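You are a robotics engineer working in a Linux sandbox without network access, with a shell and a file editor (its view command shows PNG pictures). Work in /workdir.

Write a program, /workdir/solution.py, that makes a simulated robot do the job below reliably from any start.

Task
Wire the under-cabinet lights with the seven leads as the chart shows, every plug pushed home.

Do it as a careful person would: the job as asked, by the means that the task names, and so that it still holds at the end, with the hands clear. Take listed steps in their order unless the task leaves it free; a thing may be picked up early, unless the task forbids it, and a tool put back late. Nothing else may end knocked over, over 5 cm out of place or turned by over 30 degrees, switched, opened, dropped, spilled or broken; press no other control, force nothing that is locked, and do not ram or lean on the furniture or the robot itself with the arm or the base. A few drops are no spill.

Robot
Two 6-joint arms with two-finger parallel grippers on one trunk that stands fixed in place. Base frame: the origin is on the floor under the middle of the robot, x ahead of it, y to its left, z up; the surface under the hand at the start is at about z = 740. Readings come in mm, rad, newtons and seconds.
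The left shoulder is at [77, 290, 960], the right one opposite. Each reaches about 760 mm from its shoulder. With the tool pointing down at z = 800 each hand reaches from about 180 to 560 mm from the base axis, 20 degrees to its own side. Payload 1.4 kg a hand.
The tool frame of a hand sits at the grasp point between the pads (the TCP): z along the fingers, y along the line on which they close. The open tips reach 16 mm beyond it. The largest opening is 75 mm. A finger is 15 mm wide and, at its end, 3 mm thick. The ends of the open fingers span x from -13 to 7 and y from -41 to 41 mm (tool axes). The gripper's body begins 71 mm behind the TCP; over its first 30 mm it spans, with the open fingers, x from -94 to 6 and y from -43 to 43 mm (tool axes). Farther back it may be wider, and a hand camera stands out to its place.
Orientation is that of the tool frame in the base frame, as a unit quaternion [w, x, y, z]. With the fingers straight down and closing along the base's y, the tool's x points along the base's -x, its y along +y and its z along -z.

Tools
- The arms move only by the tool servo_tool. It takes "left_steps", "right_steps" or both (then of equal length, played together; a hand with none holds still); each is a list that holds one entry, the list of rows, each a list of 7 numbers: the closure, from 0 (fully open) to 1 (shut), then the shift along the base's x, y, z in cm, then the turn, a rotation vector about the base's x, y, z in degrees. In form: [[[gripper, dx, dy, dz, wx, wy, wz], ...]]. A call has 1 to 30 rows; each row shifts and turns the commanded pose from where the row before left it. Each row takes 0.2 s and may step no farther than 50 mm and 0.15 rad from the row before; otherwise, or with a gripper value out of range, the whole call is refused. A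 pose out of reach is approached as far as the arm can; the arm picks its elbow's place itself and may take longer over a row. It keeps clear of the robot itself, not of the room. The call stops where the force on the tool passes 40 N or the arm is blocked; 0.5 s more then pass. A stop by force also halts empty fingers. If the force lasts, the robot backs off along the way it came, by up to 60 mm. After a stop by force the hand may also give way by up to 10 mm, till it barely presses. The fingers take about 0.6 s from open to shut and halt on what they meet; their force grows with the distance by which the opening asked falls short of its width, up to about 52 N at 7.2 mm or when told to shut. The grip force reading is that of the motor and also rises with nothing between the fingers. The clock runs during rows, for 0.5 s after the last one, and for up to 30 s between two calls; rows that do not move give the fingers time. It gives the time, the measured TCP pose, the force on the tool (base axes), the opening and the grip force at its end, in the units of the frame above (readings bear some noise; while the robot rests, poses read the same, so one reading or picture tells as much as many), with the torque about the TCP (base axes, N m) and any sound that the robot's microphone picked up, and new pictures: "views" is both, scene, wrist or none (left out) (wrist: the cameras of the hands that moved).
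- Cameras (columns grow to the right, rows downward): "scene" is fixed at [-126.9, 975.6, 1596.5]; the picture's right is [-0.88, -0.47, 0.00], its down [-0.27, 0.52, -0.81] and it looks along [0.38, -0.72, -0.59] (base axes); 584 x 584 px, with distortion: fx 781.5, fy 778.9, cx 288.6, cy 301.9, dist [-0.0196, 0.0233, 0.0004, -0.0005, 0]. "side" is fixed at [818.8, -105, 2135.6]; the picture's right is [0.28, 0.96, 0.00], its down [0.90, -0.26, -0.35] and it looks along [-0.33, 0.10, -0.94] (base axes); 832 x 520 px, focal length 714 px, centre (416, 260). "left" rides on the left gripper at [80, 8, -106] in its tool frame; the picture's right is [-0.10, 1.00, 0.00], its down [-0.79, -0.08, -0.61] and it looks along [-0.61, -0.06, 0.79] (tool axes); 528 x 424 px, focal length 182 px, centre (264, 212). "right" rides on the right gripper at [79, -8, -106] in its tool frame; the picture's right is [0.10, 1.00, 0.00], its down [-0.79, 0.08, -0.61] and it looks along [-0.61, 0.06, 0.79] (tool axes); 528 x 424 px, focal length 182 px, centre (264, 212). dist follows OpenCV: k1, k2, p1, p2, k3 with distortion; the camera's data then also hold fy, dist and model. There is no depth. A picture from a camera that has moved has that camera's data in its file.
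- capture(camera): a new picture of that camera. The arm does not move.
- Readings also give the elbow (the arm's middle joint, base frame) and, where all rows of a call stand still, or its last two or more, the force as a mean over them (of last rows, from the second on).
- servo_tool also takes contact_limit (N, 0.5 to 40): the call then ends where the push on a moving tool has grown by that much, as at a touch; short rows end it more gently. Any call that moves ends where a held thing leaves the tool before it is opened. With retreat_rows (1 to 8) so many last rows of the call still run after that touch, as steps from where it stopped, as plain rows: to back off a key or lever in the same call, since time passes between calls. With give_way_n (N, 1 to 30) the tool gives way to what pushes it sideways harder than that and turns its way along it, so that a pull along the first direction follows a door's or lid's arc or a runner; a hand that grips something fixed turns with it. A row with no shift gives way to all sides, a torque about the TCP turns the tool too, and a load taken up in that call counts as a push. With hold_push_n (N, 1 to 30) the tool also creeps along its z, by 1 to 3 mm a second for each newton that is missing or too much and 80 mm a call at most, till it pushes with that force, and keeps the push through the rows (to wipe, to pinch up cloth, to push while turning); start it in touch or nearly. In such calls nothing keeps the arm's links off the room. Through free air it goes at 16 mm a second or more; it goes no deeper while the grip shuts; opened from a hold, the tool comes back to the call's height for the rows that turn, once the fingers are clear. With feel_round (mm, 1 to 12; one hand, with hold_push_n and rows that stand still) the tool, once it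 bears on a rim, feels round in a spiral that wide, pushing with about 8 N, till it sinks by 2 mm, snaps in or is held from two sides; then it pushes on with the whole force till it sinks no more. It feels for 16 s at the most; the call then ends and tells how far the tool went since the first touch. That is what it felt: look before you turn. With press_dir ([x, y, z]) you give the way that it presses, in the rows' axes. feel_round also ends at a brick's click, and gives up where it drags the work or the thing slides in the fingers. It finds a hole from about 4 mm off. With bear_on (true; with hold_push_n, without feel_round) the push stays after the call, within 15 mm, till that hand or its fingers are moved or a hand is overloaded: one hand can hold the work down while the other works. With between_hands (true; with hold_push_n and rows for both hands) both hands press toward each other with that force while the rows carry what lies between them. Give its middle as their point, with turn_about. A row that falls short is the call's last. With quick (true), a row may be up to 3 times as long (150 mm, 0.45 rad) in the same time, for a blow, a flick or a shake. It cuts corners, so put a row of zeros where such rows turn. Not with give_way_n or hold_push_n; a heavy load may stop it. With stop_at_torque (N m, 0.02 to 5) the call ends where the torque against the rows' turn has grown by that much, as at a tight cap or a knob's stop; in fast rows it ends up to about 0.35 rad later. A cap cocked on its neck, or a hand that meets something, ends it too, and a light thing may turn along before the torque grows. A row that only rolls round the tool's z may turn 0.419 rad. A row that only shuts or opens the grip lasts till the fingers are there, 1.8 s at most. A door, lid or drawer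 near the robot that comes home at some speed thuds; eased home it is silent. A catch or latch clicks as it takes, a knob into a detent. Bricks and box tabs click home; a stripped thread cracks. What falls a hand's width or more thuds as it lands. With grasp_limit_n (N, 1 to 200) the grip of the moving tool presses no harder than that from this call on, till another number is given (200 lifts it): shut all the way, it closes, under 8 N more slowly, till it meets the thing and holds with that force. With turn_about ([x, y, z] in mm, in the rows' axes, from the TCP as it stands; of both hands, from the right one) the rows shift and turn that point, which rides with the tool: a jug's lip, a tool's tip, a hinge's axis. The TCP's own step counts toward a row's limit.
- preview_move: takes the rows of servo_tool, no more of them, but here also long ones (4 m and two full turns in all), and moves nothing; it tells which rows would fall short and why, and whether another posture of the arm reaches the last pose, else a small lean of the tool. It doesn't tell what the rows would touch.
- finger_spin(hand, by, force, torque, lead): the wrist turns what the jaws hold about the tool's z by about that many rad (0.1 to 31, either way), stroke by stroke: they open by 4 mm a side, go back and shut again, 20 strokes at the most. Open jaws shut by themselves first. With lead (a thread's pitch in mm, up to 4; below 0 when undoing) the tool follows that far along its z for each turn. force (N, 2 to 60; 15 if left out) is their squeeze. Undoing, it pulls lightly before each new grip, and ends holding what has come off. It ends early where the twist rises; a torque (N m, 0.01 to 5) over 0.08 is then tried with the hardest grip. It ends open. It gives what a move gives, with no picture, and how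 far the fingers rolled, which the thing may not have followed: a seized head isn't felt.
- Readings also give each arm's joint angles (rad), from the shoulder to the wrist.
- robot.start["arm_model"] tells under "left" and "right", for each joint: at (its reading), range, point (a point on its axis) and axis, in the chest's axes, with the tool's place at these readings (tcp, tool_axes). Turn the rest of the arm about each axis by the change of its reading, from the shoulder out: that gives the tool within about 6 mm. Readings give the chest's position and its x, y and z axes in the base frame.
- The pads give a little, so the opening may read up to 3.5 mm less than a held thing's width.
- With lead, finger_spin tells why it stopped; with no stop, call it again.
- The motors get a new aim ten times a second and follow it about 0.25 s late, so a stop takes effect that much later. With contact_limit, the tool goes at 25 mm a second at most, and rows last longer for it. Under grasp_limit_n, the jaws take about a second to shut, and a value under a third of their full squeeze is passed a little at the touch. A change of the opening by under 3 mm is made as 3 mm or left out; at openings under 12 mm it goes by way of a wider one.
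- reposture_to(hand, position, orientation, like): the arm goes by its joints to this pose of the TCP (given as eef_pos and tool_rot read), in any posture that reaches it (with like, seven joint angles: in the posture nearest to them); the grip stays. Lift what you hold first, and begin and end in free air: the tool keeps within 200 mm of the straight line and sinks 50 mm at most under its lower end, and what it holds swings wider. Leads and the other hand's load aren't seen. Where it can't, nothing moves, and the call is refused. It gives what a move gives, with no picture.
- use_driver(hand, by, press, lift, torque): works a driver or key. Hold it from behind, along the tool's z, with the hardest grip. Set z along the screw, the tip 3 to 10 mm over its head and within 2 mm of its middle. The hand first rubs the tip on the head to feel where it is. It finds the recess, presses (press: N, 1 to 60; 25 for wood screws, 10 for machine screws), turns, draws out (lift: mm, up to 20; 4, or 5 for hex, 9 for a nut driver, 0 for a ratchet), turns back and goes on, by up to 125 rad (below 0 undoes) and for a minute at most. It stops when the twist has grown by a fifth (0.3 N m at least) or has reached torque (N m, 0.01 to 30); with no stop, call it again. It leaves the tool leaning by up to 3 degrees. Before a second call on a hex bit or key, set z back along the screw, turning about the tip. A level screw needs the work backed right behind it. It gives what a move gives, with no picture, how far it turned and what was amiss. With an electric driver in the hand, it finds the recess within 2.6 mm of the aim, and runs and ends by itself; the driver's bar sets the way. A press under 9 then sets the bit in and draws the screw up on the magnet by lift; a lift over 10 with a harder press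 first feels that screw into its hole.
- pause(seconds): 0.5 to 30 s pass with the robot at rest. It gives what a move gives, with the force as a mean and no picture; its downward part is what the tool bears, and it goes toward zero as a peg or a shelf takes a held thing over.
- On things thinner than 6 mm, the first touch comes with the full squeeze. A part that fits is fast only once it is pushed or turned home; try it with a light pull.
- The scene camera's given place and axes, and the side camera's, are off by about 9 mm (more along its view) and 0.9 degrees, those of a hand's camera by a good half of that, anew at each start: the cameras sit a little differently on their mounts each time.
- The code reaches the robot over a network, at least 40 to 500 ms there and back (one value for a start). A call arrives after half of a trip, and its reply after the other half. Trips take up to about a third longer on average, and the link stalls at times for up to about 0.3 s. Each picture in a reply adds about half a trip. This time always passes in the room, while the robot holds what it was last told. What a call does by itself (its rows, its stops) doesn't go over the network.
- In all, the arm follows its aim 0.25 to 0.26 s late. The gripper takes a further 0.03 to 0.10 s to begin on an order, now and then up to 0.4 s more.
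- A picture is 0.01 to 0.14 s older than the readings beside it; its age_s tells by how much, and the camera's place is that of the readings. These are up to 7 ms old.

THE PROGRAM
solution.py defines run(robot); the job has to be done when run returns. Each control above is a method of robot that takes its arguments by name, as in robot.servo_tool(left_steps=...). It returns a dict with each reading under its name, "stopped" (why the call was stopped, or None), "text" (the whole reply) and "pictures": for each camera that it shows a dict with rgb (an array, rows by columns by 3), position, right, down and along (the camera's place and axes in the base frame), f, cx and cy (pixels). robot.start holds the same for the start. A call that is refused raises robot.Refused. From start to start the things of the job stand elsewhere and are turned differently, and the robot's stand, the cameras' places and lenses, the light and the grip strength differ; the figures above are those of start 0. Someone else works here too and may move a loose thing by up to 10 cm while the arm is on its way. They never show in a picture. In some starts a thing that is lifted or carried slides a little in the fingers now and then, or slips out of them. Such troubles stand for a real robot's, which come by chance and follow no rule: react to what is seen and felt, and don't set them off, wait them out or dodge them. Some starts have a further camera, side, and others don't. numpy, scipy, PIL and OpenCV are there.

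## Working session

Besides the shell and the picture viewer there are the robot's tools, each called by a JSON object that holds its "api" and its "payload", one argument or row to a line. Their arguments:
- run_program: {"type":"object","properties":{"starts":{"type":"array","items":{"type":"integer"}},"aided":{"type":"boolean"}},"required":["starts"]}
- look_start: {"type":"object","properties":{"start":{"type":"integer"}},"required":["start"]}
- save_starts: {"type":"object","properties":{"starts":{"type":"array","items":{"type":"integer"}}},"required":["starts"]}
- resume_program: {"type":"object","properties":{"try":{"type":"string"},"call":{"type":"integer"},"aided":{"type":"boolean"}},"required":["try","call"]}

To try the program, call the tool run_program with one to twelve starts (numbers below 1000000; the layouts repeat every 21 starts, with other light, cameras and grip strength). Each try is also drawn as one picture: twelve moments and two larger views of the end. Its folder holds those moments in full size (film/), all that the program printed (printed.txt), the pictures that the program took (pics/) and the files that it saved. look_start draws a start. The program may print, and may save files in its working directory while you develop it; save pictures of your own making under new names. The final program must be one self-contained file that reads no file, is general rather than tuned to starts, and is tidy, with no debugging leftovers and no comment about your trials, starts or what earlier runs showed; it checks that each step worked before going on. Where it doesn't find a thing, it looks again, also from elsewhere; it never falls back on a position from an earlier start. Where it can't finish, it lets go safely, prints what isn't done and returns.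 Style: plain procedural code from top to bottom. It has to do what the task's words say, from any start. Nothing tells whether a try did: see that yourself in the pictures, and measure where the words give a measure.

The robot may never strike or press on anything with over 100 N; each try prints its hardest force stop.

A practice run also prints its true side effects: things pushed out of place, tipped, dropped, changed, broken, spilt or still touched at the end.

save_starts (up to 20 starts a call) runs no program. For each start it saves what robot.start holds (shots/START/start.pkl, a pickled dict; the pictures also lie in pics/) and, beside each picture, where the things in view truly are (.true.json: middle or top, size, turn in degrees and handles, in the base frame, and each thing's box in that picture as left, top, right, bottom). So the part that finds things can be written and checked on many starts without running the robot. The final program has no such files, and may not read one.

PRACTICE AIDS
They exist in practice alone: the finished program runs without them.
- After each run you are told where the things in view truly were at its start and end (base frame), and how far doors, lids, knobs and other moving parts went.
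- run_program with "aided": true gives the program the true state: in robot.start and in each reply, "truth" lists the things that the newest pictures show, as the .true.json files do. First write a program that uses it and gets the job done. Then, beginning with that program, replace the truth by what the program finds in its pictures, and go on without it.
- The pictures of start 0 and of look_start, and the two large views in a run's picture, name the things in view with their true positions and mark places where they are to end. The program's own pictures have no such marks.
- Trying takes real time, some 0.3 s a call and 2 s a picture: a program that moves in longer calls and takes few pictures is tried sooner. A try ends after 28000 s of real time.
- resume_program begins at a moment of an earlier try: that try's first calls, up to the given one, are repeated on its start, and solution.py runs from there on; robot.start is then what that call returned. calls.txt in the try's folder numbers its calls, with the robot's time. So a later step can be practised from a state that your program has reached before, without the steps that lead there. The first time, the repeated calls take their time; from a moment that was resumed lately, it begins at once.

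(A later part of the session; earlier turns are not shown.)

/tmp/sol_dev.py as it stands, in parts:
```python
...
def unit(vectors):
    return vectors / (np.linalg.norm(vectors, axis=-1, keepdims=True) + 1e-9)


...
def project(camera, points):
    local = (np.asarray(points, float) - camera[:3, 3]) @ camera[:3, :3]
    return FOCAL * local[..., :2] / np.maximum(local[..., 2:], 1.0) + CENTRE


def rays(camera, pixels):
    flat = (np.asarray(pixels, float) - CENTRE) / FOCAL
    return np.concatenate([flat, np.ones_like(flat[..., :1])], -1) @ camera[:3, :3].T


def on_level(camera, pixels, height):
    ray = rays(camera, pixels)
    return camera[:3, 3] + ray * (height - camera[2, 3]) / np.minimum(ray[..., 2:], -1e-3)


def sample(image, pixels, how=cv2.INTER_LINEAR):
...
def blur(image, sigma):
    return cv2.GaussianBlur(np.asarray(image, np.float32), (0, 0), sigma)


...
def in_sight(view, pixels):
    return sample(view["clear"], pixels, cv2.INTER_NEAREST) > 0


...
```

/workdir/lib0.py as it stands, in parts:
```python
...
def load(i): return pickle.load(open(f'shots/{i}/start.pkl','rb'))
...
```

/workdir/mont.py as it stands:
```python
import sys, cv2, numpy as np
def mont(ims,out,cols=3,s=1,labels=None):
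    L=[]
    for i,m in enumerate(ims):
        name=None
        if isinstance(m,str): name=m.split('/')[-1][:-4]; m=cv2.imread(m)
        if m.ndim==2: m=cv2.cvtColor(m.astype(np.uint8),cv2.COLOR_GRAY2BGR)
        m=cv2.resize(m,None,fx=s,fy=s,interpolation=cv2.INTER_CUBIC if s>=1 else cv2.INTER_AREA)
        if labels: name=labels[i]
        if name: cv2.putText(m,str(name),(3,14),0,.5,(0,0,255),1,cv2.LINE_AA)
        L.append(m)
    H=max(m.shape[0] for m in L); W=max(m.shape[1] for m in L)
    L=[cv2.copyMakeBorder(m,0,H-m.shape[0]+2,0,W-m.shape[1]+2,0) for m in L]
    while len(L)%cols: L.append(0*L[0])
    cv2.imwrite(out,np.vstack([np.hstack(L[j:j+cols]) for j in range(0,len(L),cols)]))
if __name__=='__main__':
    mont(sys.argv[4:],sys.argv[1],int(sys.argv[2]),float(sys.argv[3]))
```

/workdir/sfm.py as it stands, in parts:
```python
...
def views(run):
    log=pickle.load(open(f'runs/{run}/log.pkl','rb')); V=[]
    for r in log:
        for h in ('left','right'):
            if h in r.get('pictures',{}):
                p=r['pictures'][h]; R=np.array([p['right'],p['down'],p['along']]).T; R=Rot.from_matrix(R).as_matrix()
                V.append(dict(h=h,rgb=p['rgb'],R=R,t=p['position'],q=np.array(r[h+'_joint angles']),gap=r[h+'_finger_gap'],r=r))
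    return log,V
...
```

```bash
cd /workdir; cat > t5.py <<'E'
from dev import *
from mont import mont
import sys
def ortho(v,z,step=1.0):
    X,Y=np.meshgrid(np.arange(30,-340,-step),np.arange(480,-600,-step),indexing='ij')
    px=project(v['camera'],np.stack([X,Y,0*X+z],-1)); 
    d=np.hypot(X-v['camera'][0,3],Y-v['camera'][1,3])
    return sample(v['image'],px,cv2.INTER_CUBIC),in_sight(v,px),d
ims=[]
for s in map(int,sys.argv[1:]):
    V,A=pickle.load(open(f'runs/010_start{s}/views.pkl','rb'))
    O=[ortho(v,3) for v in V]
    w=np.array([m*np.exp(-d/15.) for _,m,d in O]); w/=w.sum(0)+1e-30
    ims.append(sum(o[0]*ww[...,None] for o,ww in zip(O,w)).astype(np.uint8)[...,::-1])
cv2.imwrite('v/a.png',np.vstack(ims))
E
python3 t5.py 0 1 2 4; cp v/a.png v/b.png;  python3 t5.py 5 6 8 10
```

```text
(no output)
```

View /workdir/v/b.png

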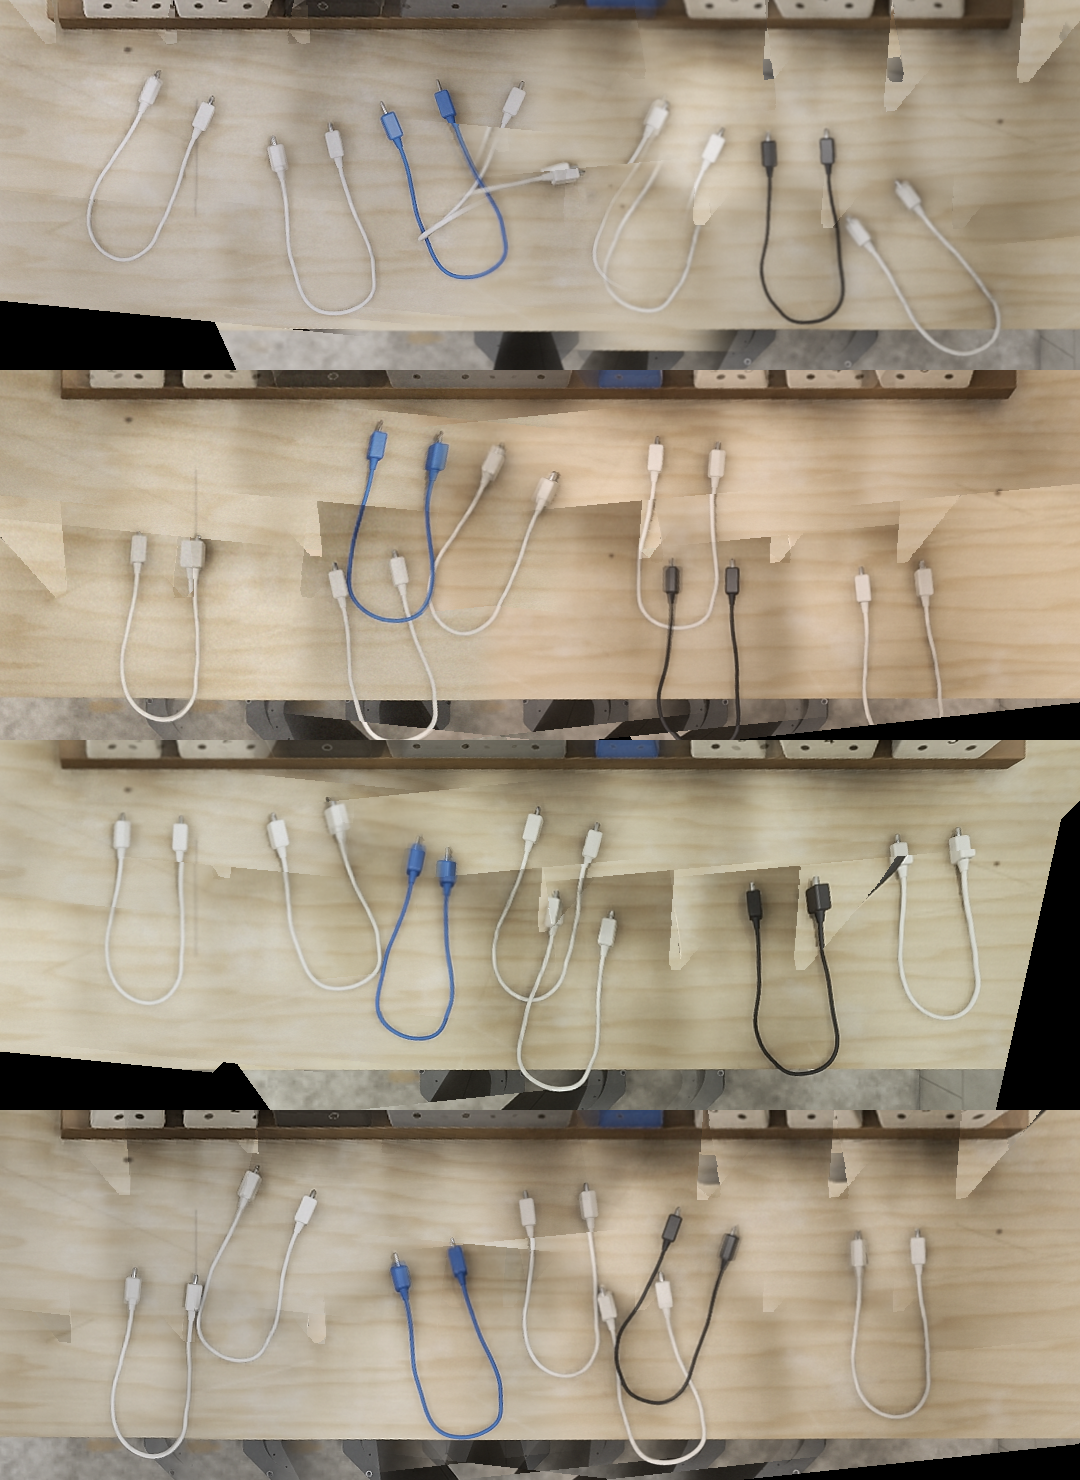

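View /workdir/v/a.png

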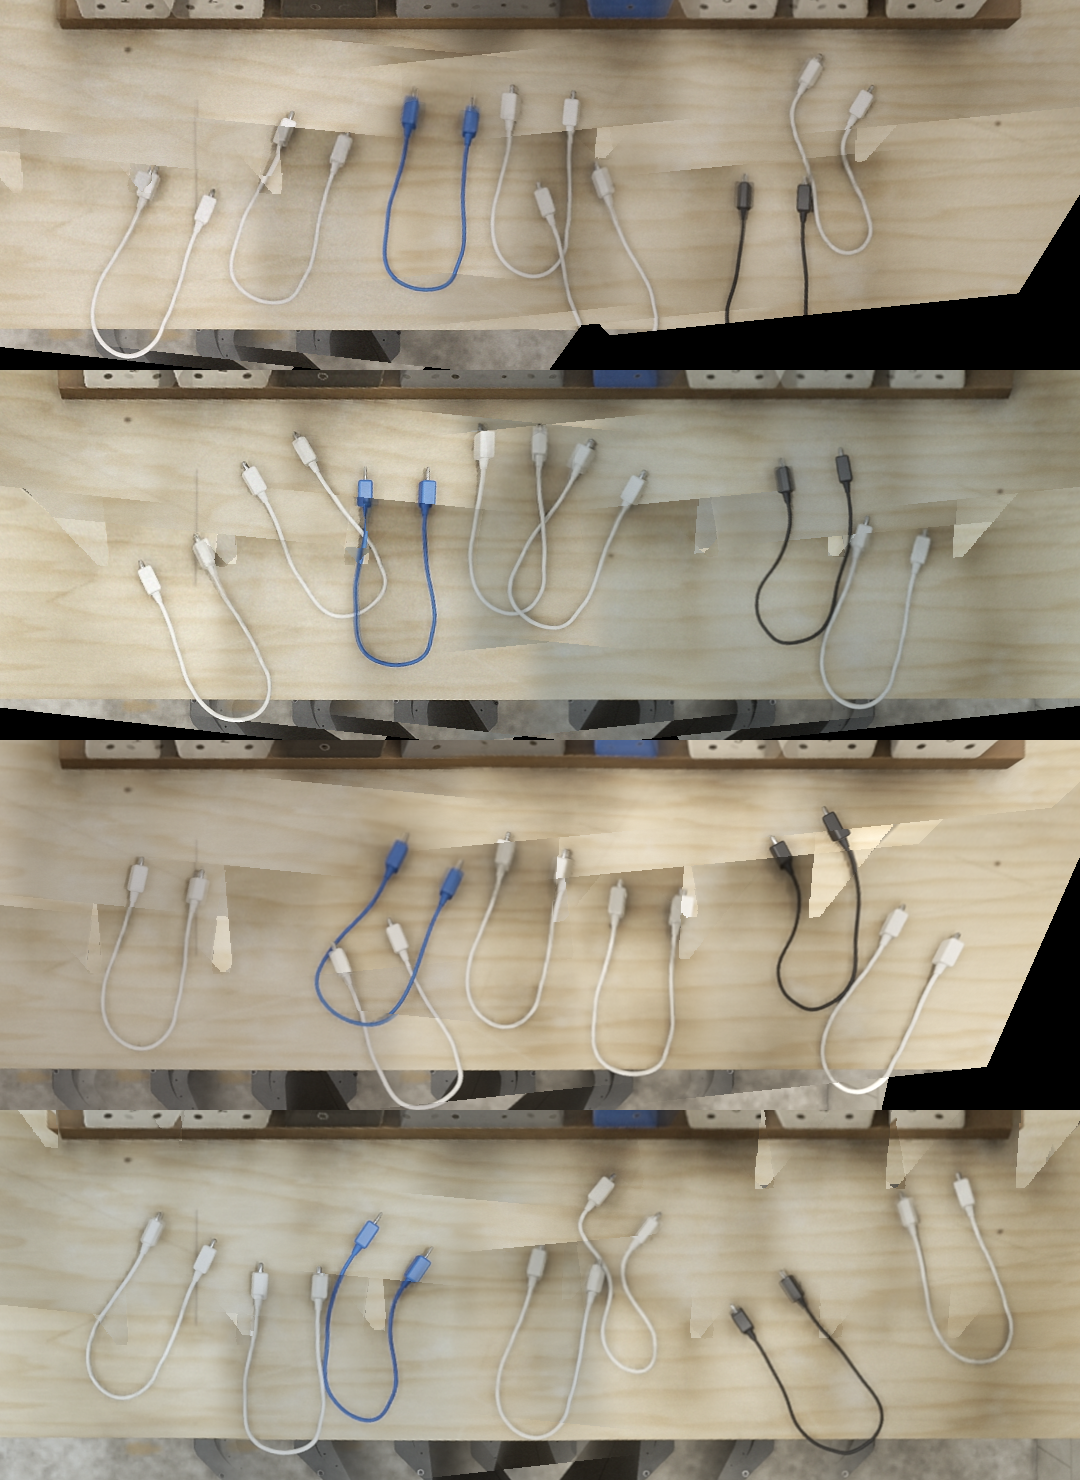

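```bash
cd /workdir; cat > t6.py <<'E'
from dev import *
from mont import mont
def maps(v):
    im=blur(v['image'],.6); L=np.log(im+4)
    ch=L[...,2]-.5*L[...,0]-.5*L[...,1]; lu=L.mean(2)
    def bg(a,lo,hi):
        s=cv2.resize(a,None,fx=.5,fy=.5,interpolation=cv2.INTER_AREA)
        m=cv2.medianBlur(np.clip((s-lo)/(hi-lo)*255,0,255).astype(np.uint8),25).astype(np.float32)
        return cv2.resize(blur(m,1.5),a.shape[::-1])*(hi-lo)/255+lo
    return ch-bg(ch,-.7,.3),lu-bg(lu,3,5.6)
ims=[]
for s,k in ((0,5),(6,6),(2,11)):
    V,A=pickle.load(open(f'runs/010_start{s}/views.pkl','rb')); v=V[k]
    c,l=maps(v)
    ims+=[v['image']]+[np.repeat(np.clip(a,0,255).astype(np.uint8)[...,None],3,2) for a in (c*700+60,l*300+128)]
mont([i[...,::-1] for i in ims],'v/a.png',3,1)
E
python3 t6.py
```

```text
(no output)
```

View /workdir/v/a.png

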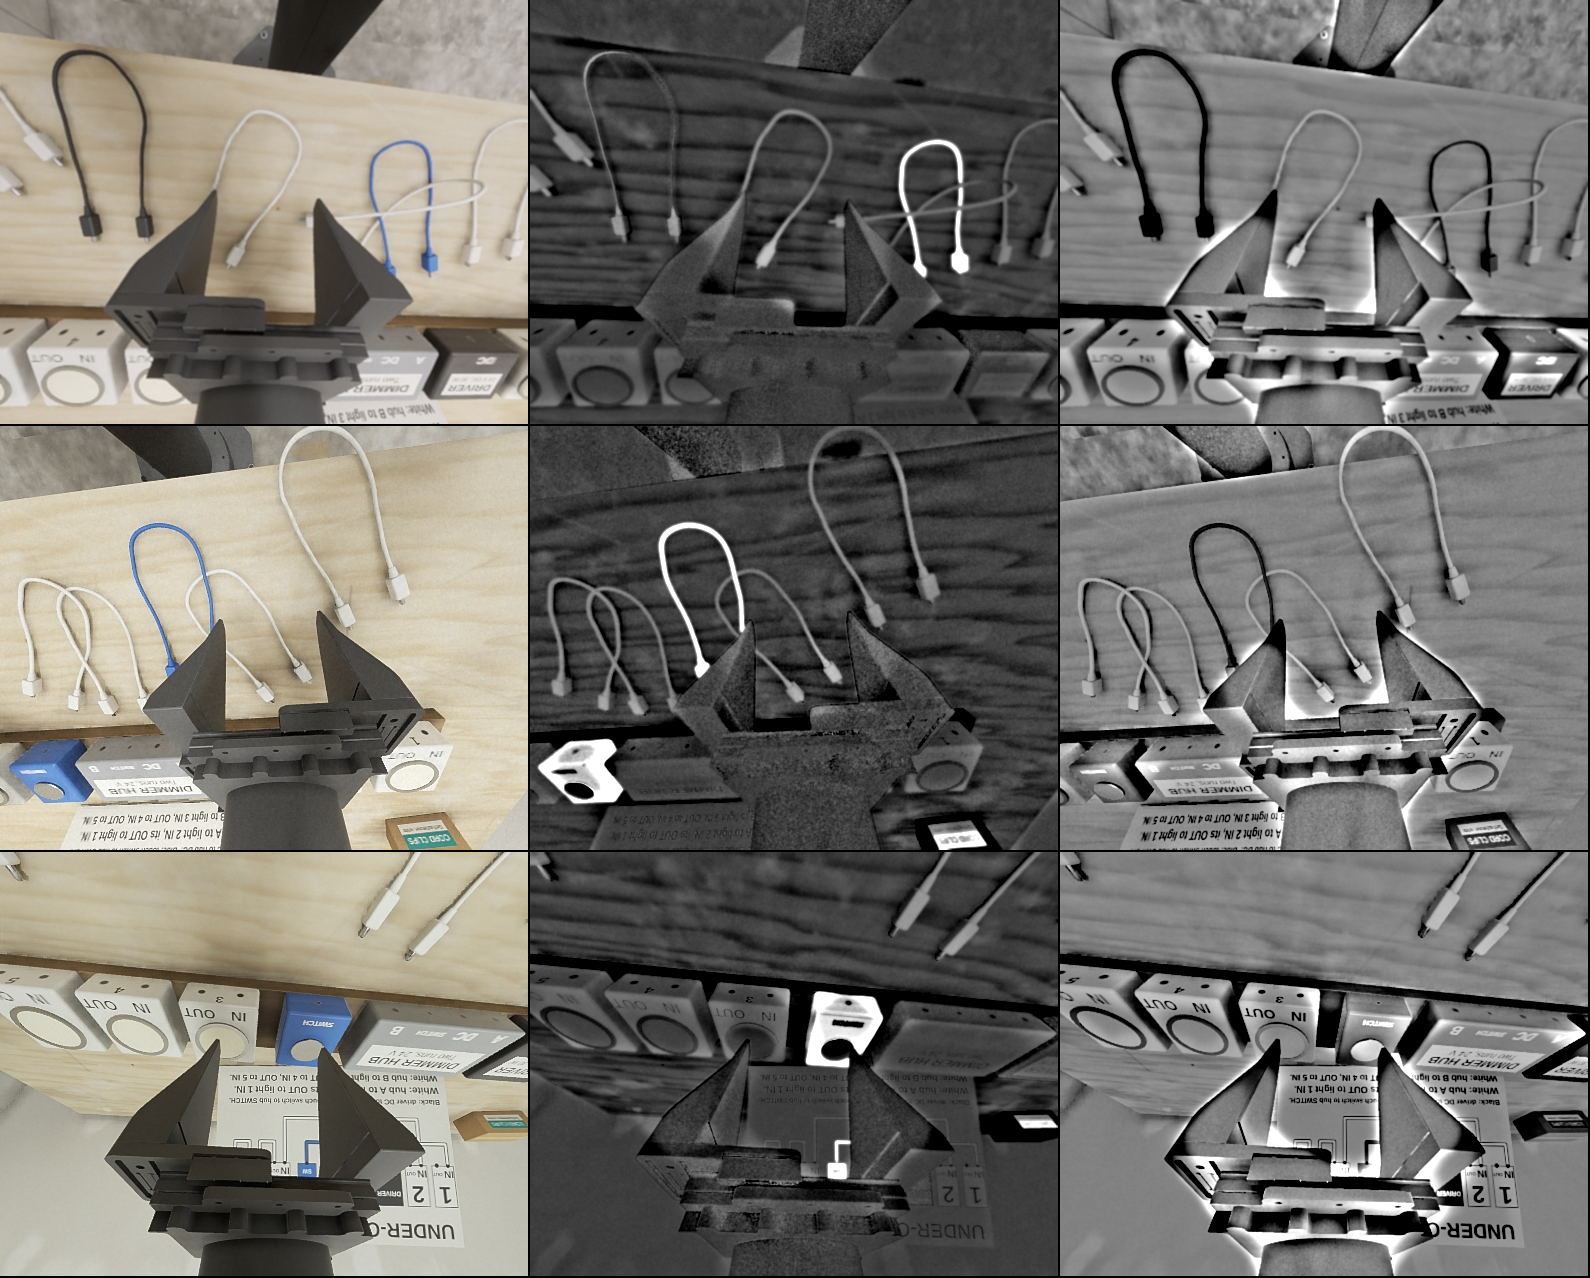

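```bash
cd /workdir; cat pfit.py; python3 - <<'E'
import pickle,cv2,numpy as np,sys
from dev import *
from mont import mont
ims=[]
for r,ks in (('004',None),('005',None)):
    V=pickle.load(open(f'runs/{r}_start11/views.pkl','rb')); print(r,len(V),[ (v['gap'],v['camera'][:3,3].round()) for v in V][:8])
    if r=='004': ims+=[np.clip(v['image'][90:300,150:380,::-1],0,255).astype(np.uint8) for v in V[:6]]
mont(ims,'v/a.png',3,2.2)
E
```

```text
# joint offline fit of batten numbers with plugs lying at known height
from bfit import *
T,VV=pickle.load(open('bfit.pkl','rb')); k=0
for run in ('003_start11','003_start7','003_start3'):
    for v in views(run)[1]: VV[k]['rgb']=v['rgb']; k+=1
VV=[v for v in VV if np.mean(abs(v['e'])<.5)>.8 and len(v['e'])>60]
for v in VV:
    v.update(im=cv2.GaussianBlur(v['rgb'].astype(np.float32),(0,0),.6),free=free(v)); L=np.log(v['im']+10); v['ch']=L[...,2]-.5*L[...,0]-.5*L[...,1]; v['t0']=v['tb'].copy(); v['R0']=v['Rb'].copy()
PL=[]
for run,b in (('003_start11',(506,3.3)),('003_start7',(506,104.7)),('003_start3',(553,54))):
    for p in sorted({(t['name'],*t['centre'],t['yaw'],t['tilt']) for v in VV if v['run']==run for t in v['truth'] if 'plug' in t['name']}):
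        a=np.radians(p[4]+90); c=np.array(p[1:4]); c[:2]+=(1 if 'white' in p[0] else -1)*np.array([np.cos(a),np.sin(a)])
        if p[5]==90: PL.append(dict(run=run,name=p[0],true=c,x=np.array([c[0]-b[0],c[1]-b[1],a])))
CORE=np.array([[x,y,z] for x in(-1,1) for y in(-1,1) for z in(-1,1)])*[10,5,5.]
def outline(v,x):
    Rz=Rot.from_euler('z',x[2]).as_matrix(); c=np.r_[x[:2],747]; P=CORE@Rz.T+c; uv=pr(v['Rb'],v['tb'],P)
    z=((c-v['tb'])@v['Rb'])[2]
    if z<50 or np.linalg.norm(c-v['tb'])>260 or uv.min()<10 or uv[:,0].max()>518 or uv[:,1].max()>180: return None
    h=cv2.convexHull(uv.astype(np.float32),returnPoints=False)[:,0]; out=[]; ax=pr(v['Rb'],v['tb'],c+np.outer(np.r_[np.arange(-30,-11,2),np.arange(12,24,2)],Rz[:,0]))
    for a,b in zip(h,np.roll(h,1)):
        d=uv[b]-uv[a]; l=np.linalg.norm(d); n=np.array([d[1],-d[0]])/l; n*=np.sign(n@(uv[a]-uv.mean(0))); k=int(l/2.5)
        for f in (np.arange(k)+.5)/k:
            Q=CORE[a]+(CORE[b]-CORE[a])*f; q=pr(v['Rb'],v['tb'],Rz@Q+c); N=np.r_[n,-n@(q-C)/F]; N=v['Rb']@N/np.linalg.norm(N); Q=Q+2*N@Rz; q=pr(v['Rb'],v['tb'],Rz@Q+c)
            if np.linalg.norm(ax-q,axis=1).min()>4.5*F/z+1: out.append(np.r_[Q,n,q])
    return np.array(out) if len(out)>5 else None
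def pmeas(v,x,rad):
    o=outline(v,x)
    if o is None: return None
    s=np.arange(-rad-1,rad+1.01,.5); p=samp(v['ch'],o[:,None,5:7]+s[None,:,None]*o[:,None,3:5]); d=p[:,:-2]-p[:,2:]; k=1+np.argmax(d[:,1:-1],1); i=np.arange(len(k))
    a,b,c=d[i,k-1],d[i,k],d[i,k+1]; ok=(b>.01)&(b>=a)&(b>=c); off=s[k+1]+.25*(a-c)/(a-2*b+c-1e-9)
    return np.c_[o[:,:5],np.sum(o[:,3:5]*o[:,5:7],1)+off][ok]
keys=[k for k in T if k not in('dep','hs')]; nk=len(keys); N=nk+3*len(PL)+2; grow=np.zeros(2)
for it,rad in enumerate([7,7,5,4,3,3,2,2,2,2]):
    for v in VV:
        v['m']=measure(v,v['Rb'],v['tb'],T,2); v['pm']=[(j,m) for j,p in enumerate(PL) if p['run']==v['run'] for m in [pmeas(v,p['x'],rad)] if m is not None and len(m)>4]
    for sub in range(4):
        A=allp(T); D=np.stack([allp({**T,k:T[k]+1})-A for k in keys],-1); H=np.eye(N)*.05; g=np.zeros(N); es=[]
        for v in VV:
            m=v['m']; i=m[:,0].astype(int); e=np.sum(pr(v['Rb'],v['tb'],A[i])*m[:,1:3],1)-m[:,3]; w=m[:,4]**2/(1+(e/.6)**2)**2/.4**2; v['e']=e
            J,Jc=jac(v['Rb'],v['tb'],A[i],m[:,1:3]); Jt=np.zeros((len(e),N)); Jt[:,:nk]=np.einsum('ni,nik->nk',J,D[i])
            for j,m in v['pm']:
                x=PL[j]['x']; Q=m[:,:3]@Rot.from_euler('z',x[2]).as_matrix().T; P=Q+np.r_[x[:2],747]; b=int('blue' in PL[j]['name']); e2=np.sum(pr(v['Rb'],v['tb'],P)*m[:,3:5],1)-m[:,5]+grow[b]; es+=list(e2)
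                J,Jc2=jac(v['Rb'],v['tb'],P,m[:,3:5]); J2=np.zeros((len(e2),N)); J2[:,nk+3*j:nk+3*j+3]=np.c_[J[:,:2],np.cross(Q,J)[:,2]]; J2[:,N-2+b]=it>2
                e=np.r_[e,e2]; w=np.r_[w,1/(1+(e2/(rad*.35))**2)**2/.6**2*(1 if it>2 else .01)]; Jc=np.r_[Jc,Jc2]; Jt=np.r_[Jt,J2]
            p=np.r_[[1/10**2]*3,[1/.05**2]*3]
            Hc=Jc.T*w@Jc+np.diag(p); gc=Jc.T*w@e+p*np.r_[v['tb']-v['t0'],Rot.from_matrix(v['Rb']@v['R0'].T).as_rotvec()]; W=Jt.T*w@Jc; Hi=np.linalg.inv(Hc)
            H+=Jt.T*w@Jt-W@Hi@W.T; g+=Jt.T*w@e-W@Hi@gc; v['s']=(Hi,gc,W)
        d=-np.linalg.solve(H,g); grow+=d[-2:]
        for k,x in zip(keys,d): T[k]+=x
        for j,p in enumerate(PL): p['x']+=d[nk+3*j:nk+3*j+3]
        for v in VV:
            Hi,gc,W=v['s']; x=-Hi@(gc+W.T@d); v['tb']=v['tb']+x[:3]; v['Rb']=Rot.from_rotvec(x[3:]).as_matrix()@v['Rb']
    print(it,len(es),np.median(np.abs(es)),grow)
print({k:round(float(x),2) for k,x in T.items()})
for run in ('003_start11','003_start7','003_start3'):
    a=np.array([p['x'][:2] for p in PL if p['run']==run]); b=np.array([p['true'][:2] for p in PL if p['run']==run]); M,_=cv2.estimateAffinePartial2D(a,b,method=cv2.LMEDS)
    print(run,'scale %.4f yaw %.2f'%(np.hypot(*M[0,:2]),np.degrees(M[1,0])),M[:,2],np.round(np.linalg.norm(a@M[:,:2].T+M[:,2]-b,axis=1),1))
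pickle.dump((T,[{k:v[k] for k in ('h','q','R','t','Rb','tb','run','gap','e','m','p','rot','truth')}|dict(cov=v['s'][0]) for v in VV]),open('bfit2.pkl','wb'))
004 7 [(30.7, array([-228.,  213.,  102.])), (30.7, array([-230.,  213.,   67.])), (30.7, array([-228.,  214.,   69.])), (13.1, array([-228.,  214.,   68.])), (13.1, array([-232.,  213.,  122.])), (13.1, array([-244.,  139.,  216.])), (74.9, array([-138., -114.,  182.]))]
005 10 [(13.1, array([-184.,  247.,  113.])), (13.1, array([-168.,  247.,  102.])), (13.1, array([-159.,  246.,  102.])), (13.1, array([-153.,  246.,  108.])), (13.1, array([-152.,  248.,  109.])), (13.1, array([-153.,  246.,  108.])), (13.1, array([-153.,  247.,  108.])), (13.1, array([-153.,  247.,  108.]))]
```

View /workdir/v/a.png

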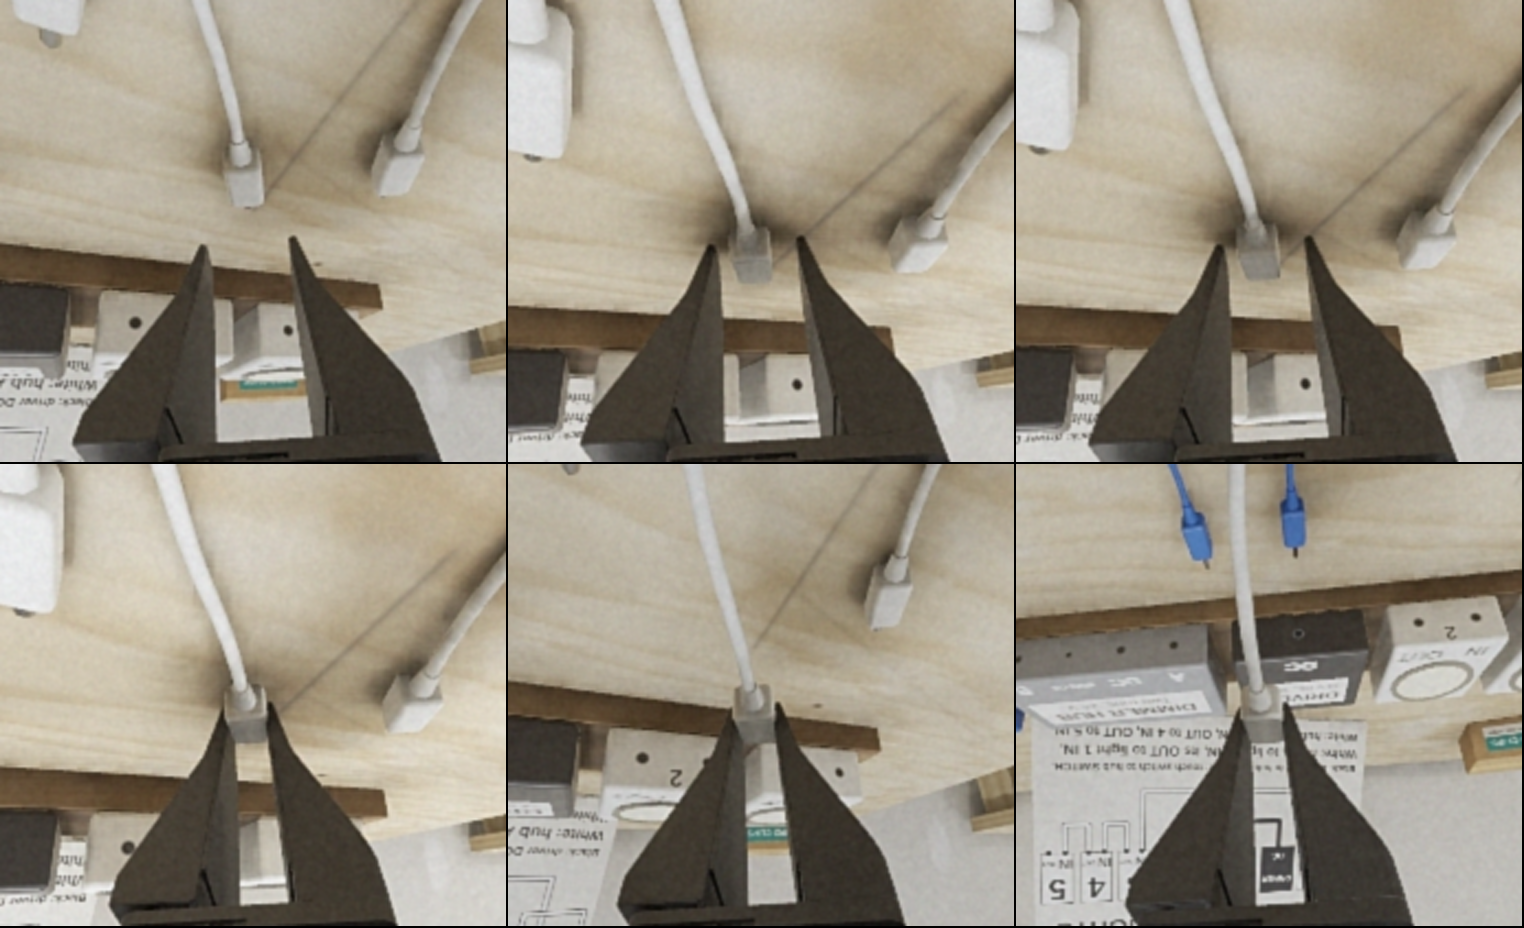

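```bash
cd /workdir; cat > src/d_leads.py <<'E'


# ---------------------------------------------------------------- the leads, as seen from several places

COLOURS = ("white", "blue", "black")
TABLE_EDGE = -300.0
CELL = 1.5
GRID_ORIGIN = np.array([-375.0, -630.0])
GRID_SHAPE = (252, 770)
LEVELS = np.array([2.0, 6, 10, 14, 18, 23, 28, 33, 38, 43, 50, 58, 67])
PIXELS = np.stack(np.meshgrid(np.arange(CORNER[0] + 1.0), np.arange(CORNER[1] + 1.0)), -1)


def ramp(values, low, high):
    return np.clip((values - low) / (high - low), 0, 1)


def grown(values, size):
    return cv2.dilate(values, cv2.getStructuringElement(cv2.MORPH_ELLIPSE, (size, size)))


def above_surroundings(values, usable, span):
    """How far values lie above the median of the usable pixels round them."""
    weight = usable[::2, ::2].astype(np.float32)
    small = values[::2, ::2] - np.median(values[usable])
    trend = blur(np.clip(small, -span / 3, span / 3) * weight, 8) / (blur(weight, 8) + 1e-3)
    coded = np.clip(128 + 127 / span * np.where(weight > 0, small, trend), 0, 255).astype(np.uint8)
    level = (blur(cv2.medianBlur(coded, 25), 1.5) - 127.5) * span / 127
    return values - np.median(values[usable]) - cv2.resize(level, values.shape[::-1])


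def colour_maps(view):
    """For each pixel with the bare table behind it: how much it looks like a white, a blue and a black lead."""
    if "maps" not in view:
        ground = on_level(view["camera"], PIXELS, 0.0)
        usable = (view["clear"] > 0) & (ground[..., 0] > TABLE_EDGE + 3) & (ground[..., 0] < -1)
        usable &= np.abs(ground[..., 1] - view["camera"][1, 3]) < 600
        usable[0, 0] = True
        logs = np.log(view["image"] + 4)
        cool = above_surroundings(logs[..., 2] - 0.5 * logs[..., 0] - 0.5 * logs[..., 1], usable, 0.4)
        bright = above_surroundings(logs.mean(2), usable, 1.0)
        blue = ramp(cool, 0.3, 0.55)
        black = ramp(-bright, 0.35, 0.7) * (1 - grown(blue, 3))
        other = np.maximum(grown(blue, 7), grown(black, 5))
        white = ramp(cool, 0.025, 0.11) * (1 - other)
        view["maps"] = np.dstack([white + 0.3 * other, blue + 0.3 * black, black + 0.3 * blue]).astype(np.float32)
        view["usable"], view["cool"], view["bright"] = usable.astype(np.uint8), cool, bright
    return view["maps"]


def cells_of(points):
    """Places on the table as pixels of the grid."""
    return ((np.asarray(points)[..., :2] - GRID_ORIGIN) / CELL)[..., ::-1]


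def lead_volume(views):
    """For each level, cell and colour: how well the views agree on a lead there; and how well the cell was seen."""
    total = np.zeros((len(LEVELS), *GRID_SHAPE, 4), np.float32)
    lens = np.array([[FOCAL, 0, CENTRE[0]], [0, FOCAL, CENTRE[1]], [0, 0, 1]])
    for view in views:
        camera, maps = view["camera"], colour_maps(view)
        ray = rays(camera, PIXELS)
        depth = camera[2, 3] / np.maximum(-ray[..., 2], 0.01)
        sharpness = np.minimum(1, (230 / depth) ** 2) * ramp(-unit(ray)[..., 2], 0.45, 0.8)
        weight = (sharpness * view["usable"]).astype(np.float32)
        layers = np.dstack([np.log(maps + 0.2) * weight[..., None], weight])
        first, last = np.clip((camera[1, 3] + np.array([-420, 420]) - GRID_ORIGIN[1]) / CELL, 0, GRID_SHAPE[1]).astype(int)
        for level, height in zip(total, LEVELS):
            plane = np.c_[[0, CELL, 0], [CELL, 0, 0], np.r_[GRID_ORIGIN + [0, first * CELL], height] - camera[:3, 3]]
            level[:, first:last] += cv2.warpPerspective(layers, lens @ camera[:3, :3].T @ plane, (last - first, GRID_SHAPE[0]),
                                                        flags=cv2.INTER_LINEAR | cv2.WARP_INVERSE_MAP)
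    unseen = 0.15
    return np.exp((total[..., :3] + unseen * np.log(0.4)) / (total[..., 3:] + unseen)) - 0.2, total[..., 3]
E
cat > t7.py <<'E'
from dev import *
ims=[]
for s in map(int,sys.argv[1:]):
    V,A=pickle.load(open(f'runs/010_start{s}/views.pkl','rb'))
    for v in V: v['image']=blur(v['image'],.6)
    t=time.time(); [colour_maps(v) for v in V]; t1=time.time(); vol,w=lead_volume(V); print(t1-t,time.time()-t1)
    top=(vol*(1-LEVELS/300)[:,None,None,None]).max(0); im=top@np.array([[255,255,255],[255,90,0],[0,0,255.]])
    ims.append(np.hstack([np.clip(im,0,255)[::-1,::-1],np.repeat(np.clip(w[0]*50,0,255)[::-1,::-1,None],3,2)]))
cv2.imwrite('v/a.png',np.vstack(ims).astype(np.uint8))
E
python3 t7.py 0 1 4 6 10
```

```text
0.3434877395629883 0.5695884227752686
0.2613861560821533 0.4593174457550049
0.2732677459716797 0.40288591384887695
0.26375555992126465 0.4598090648651123
0.2756521701812744 0.4007754325866699
```

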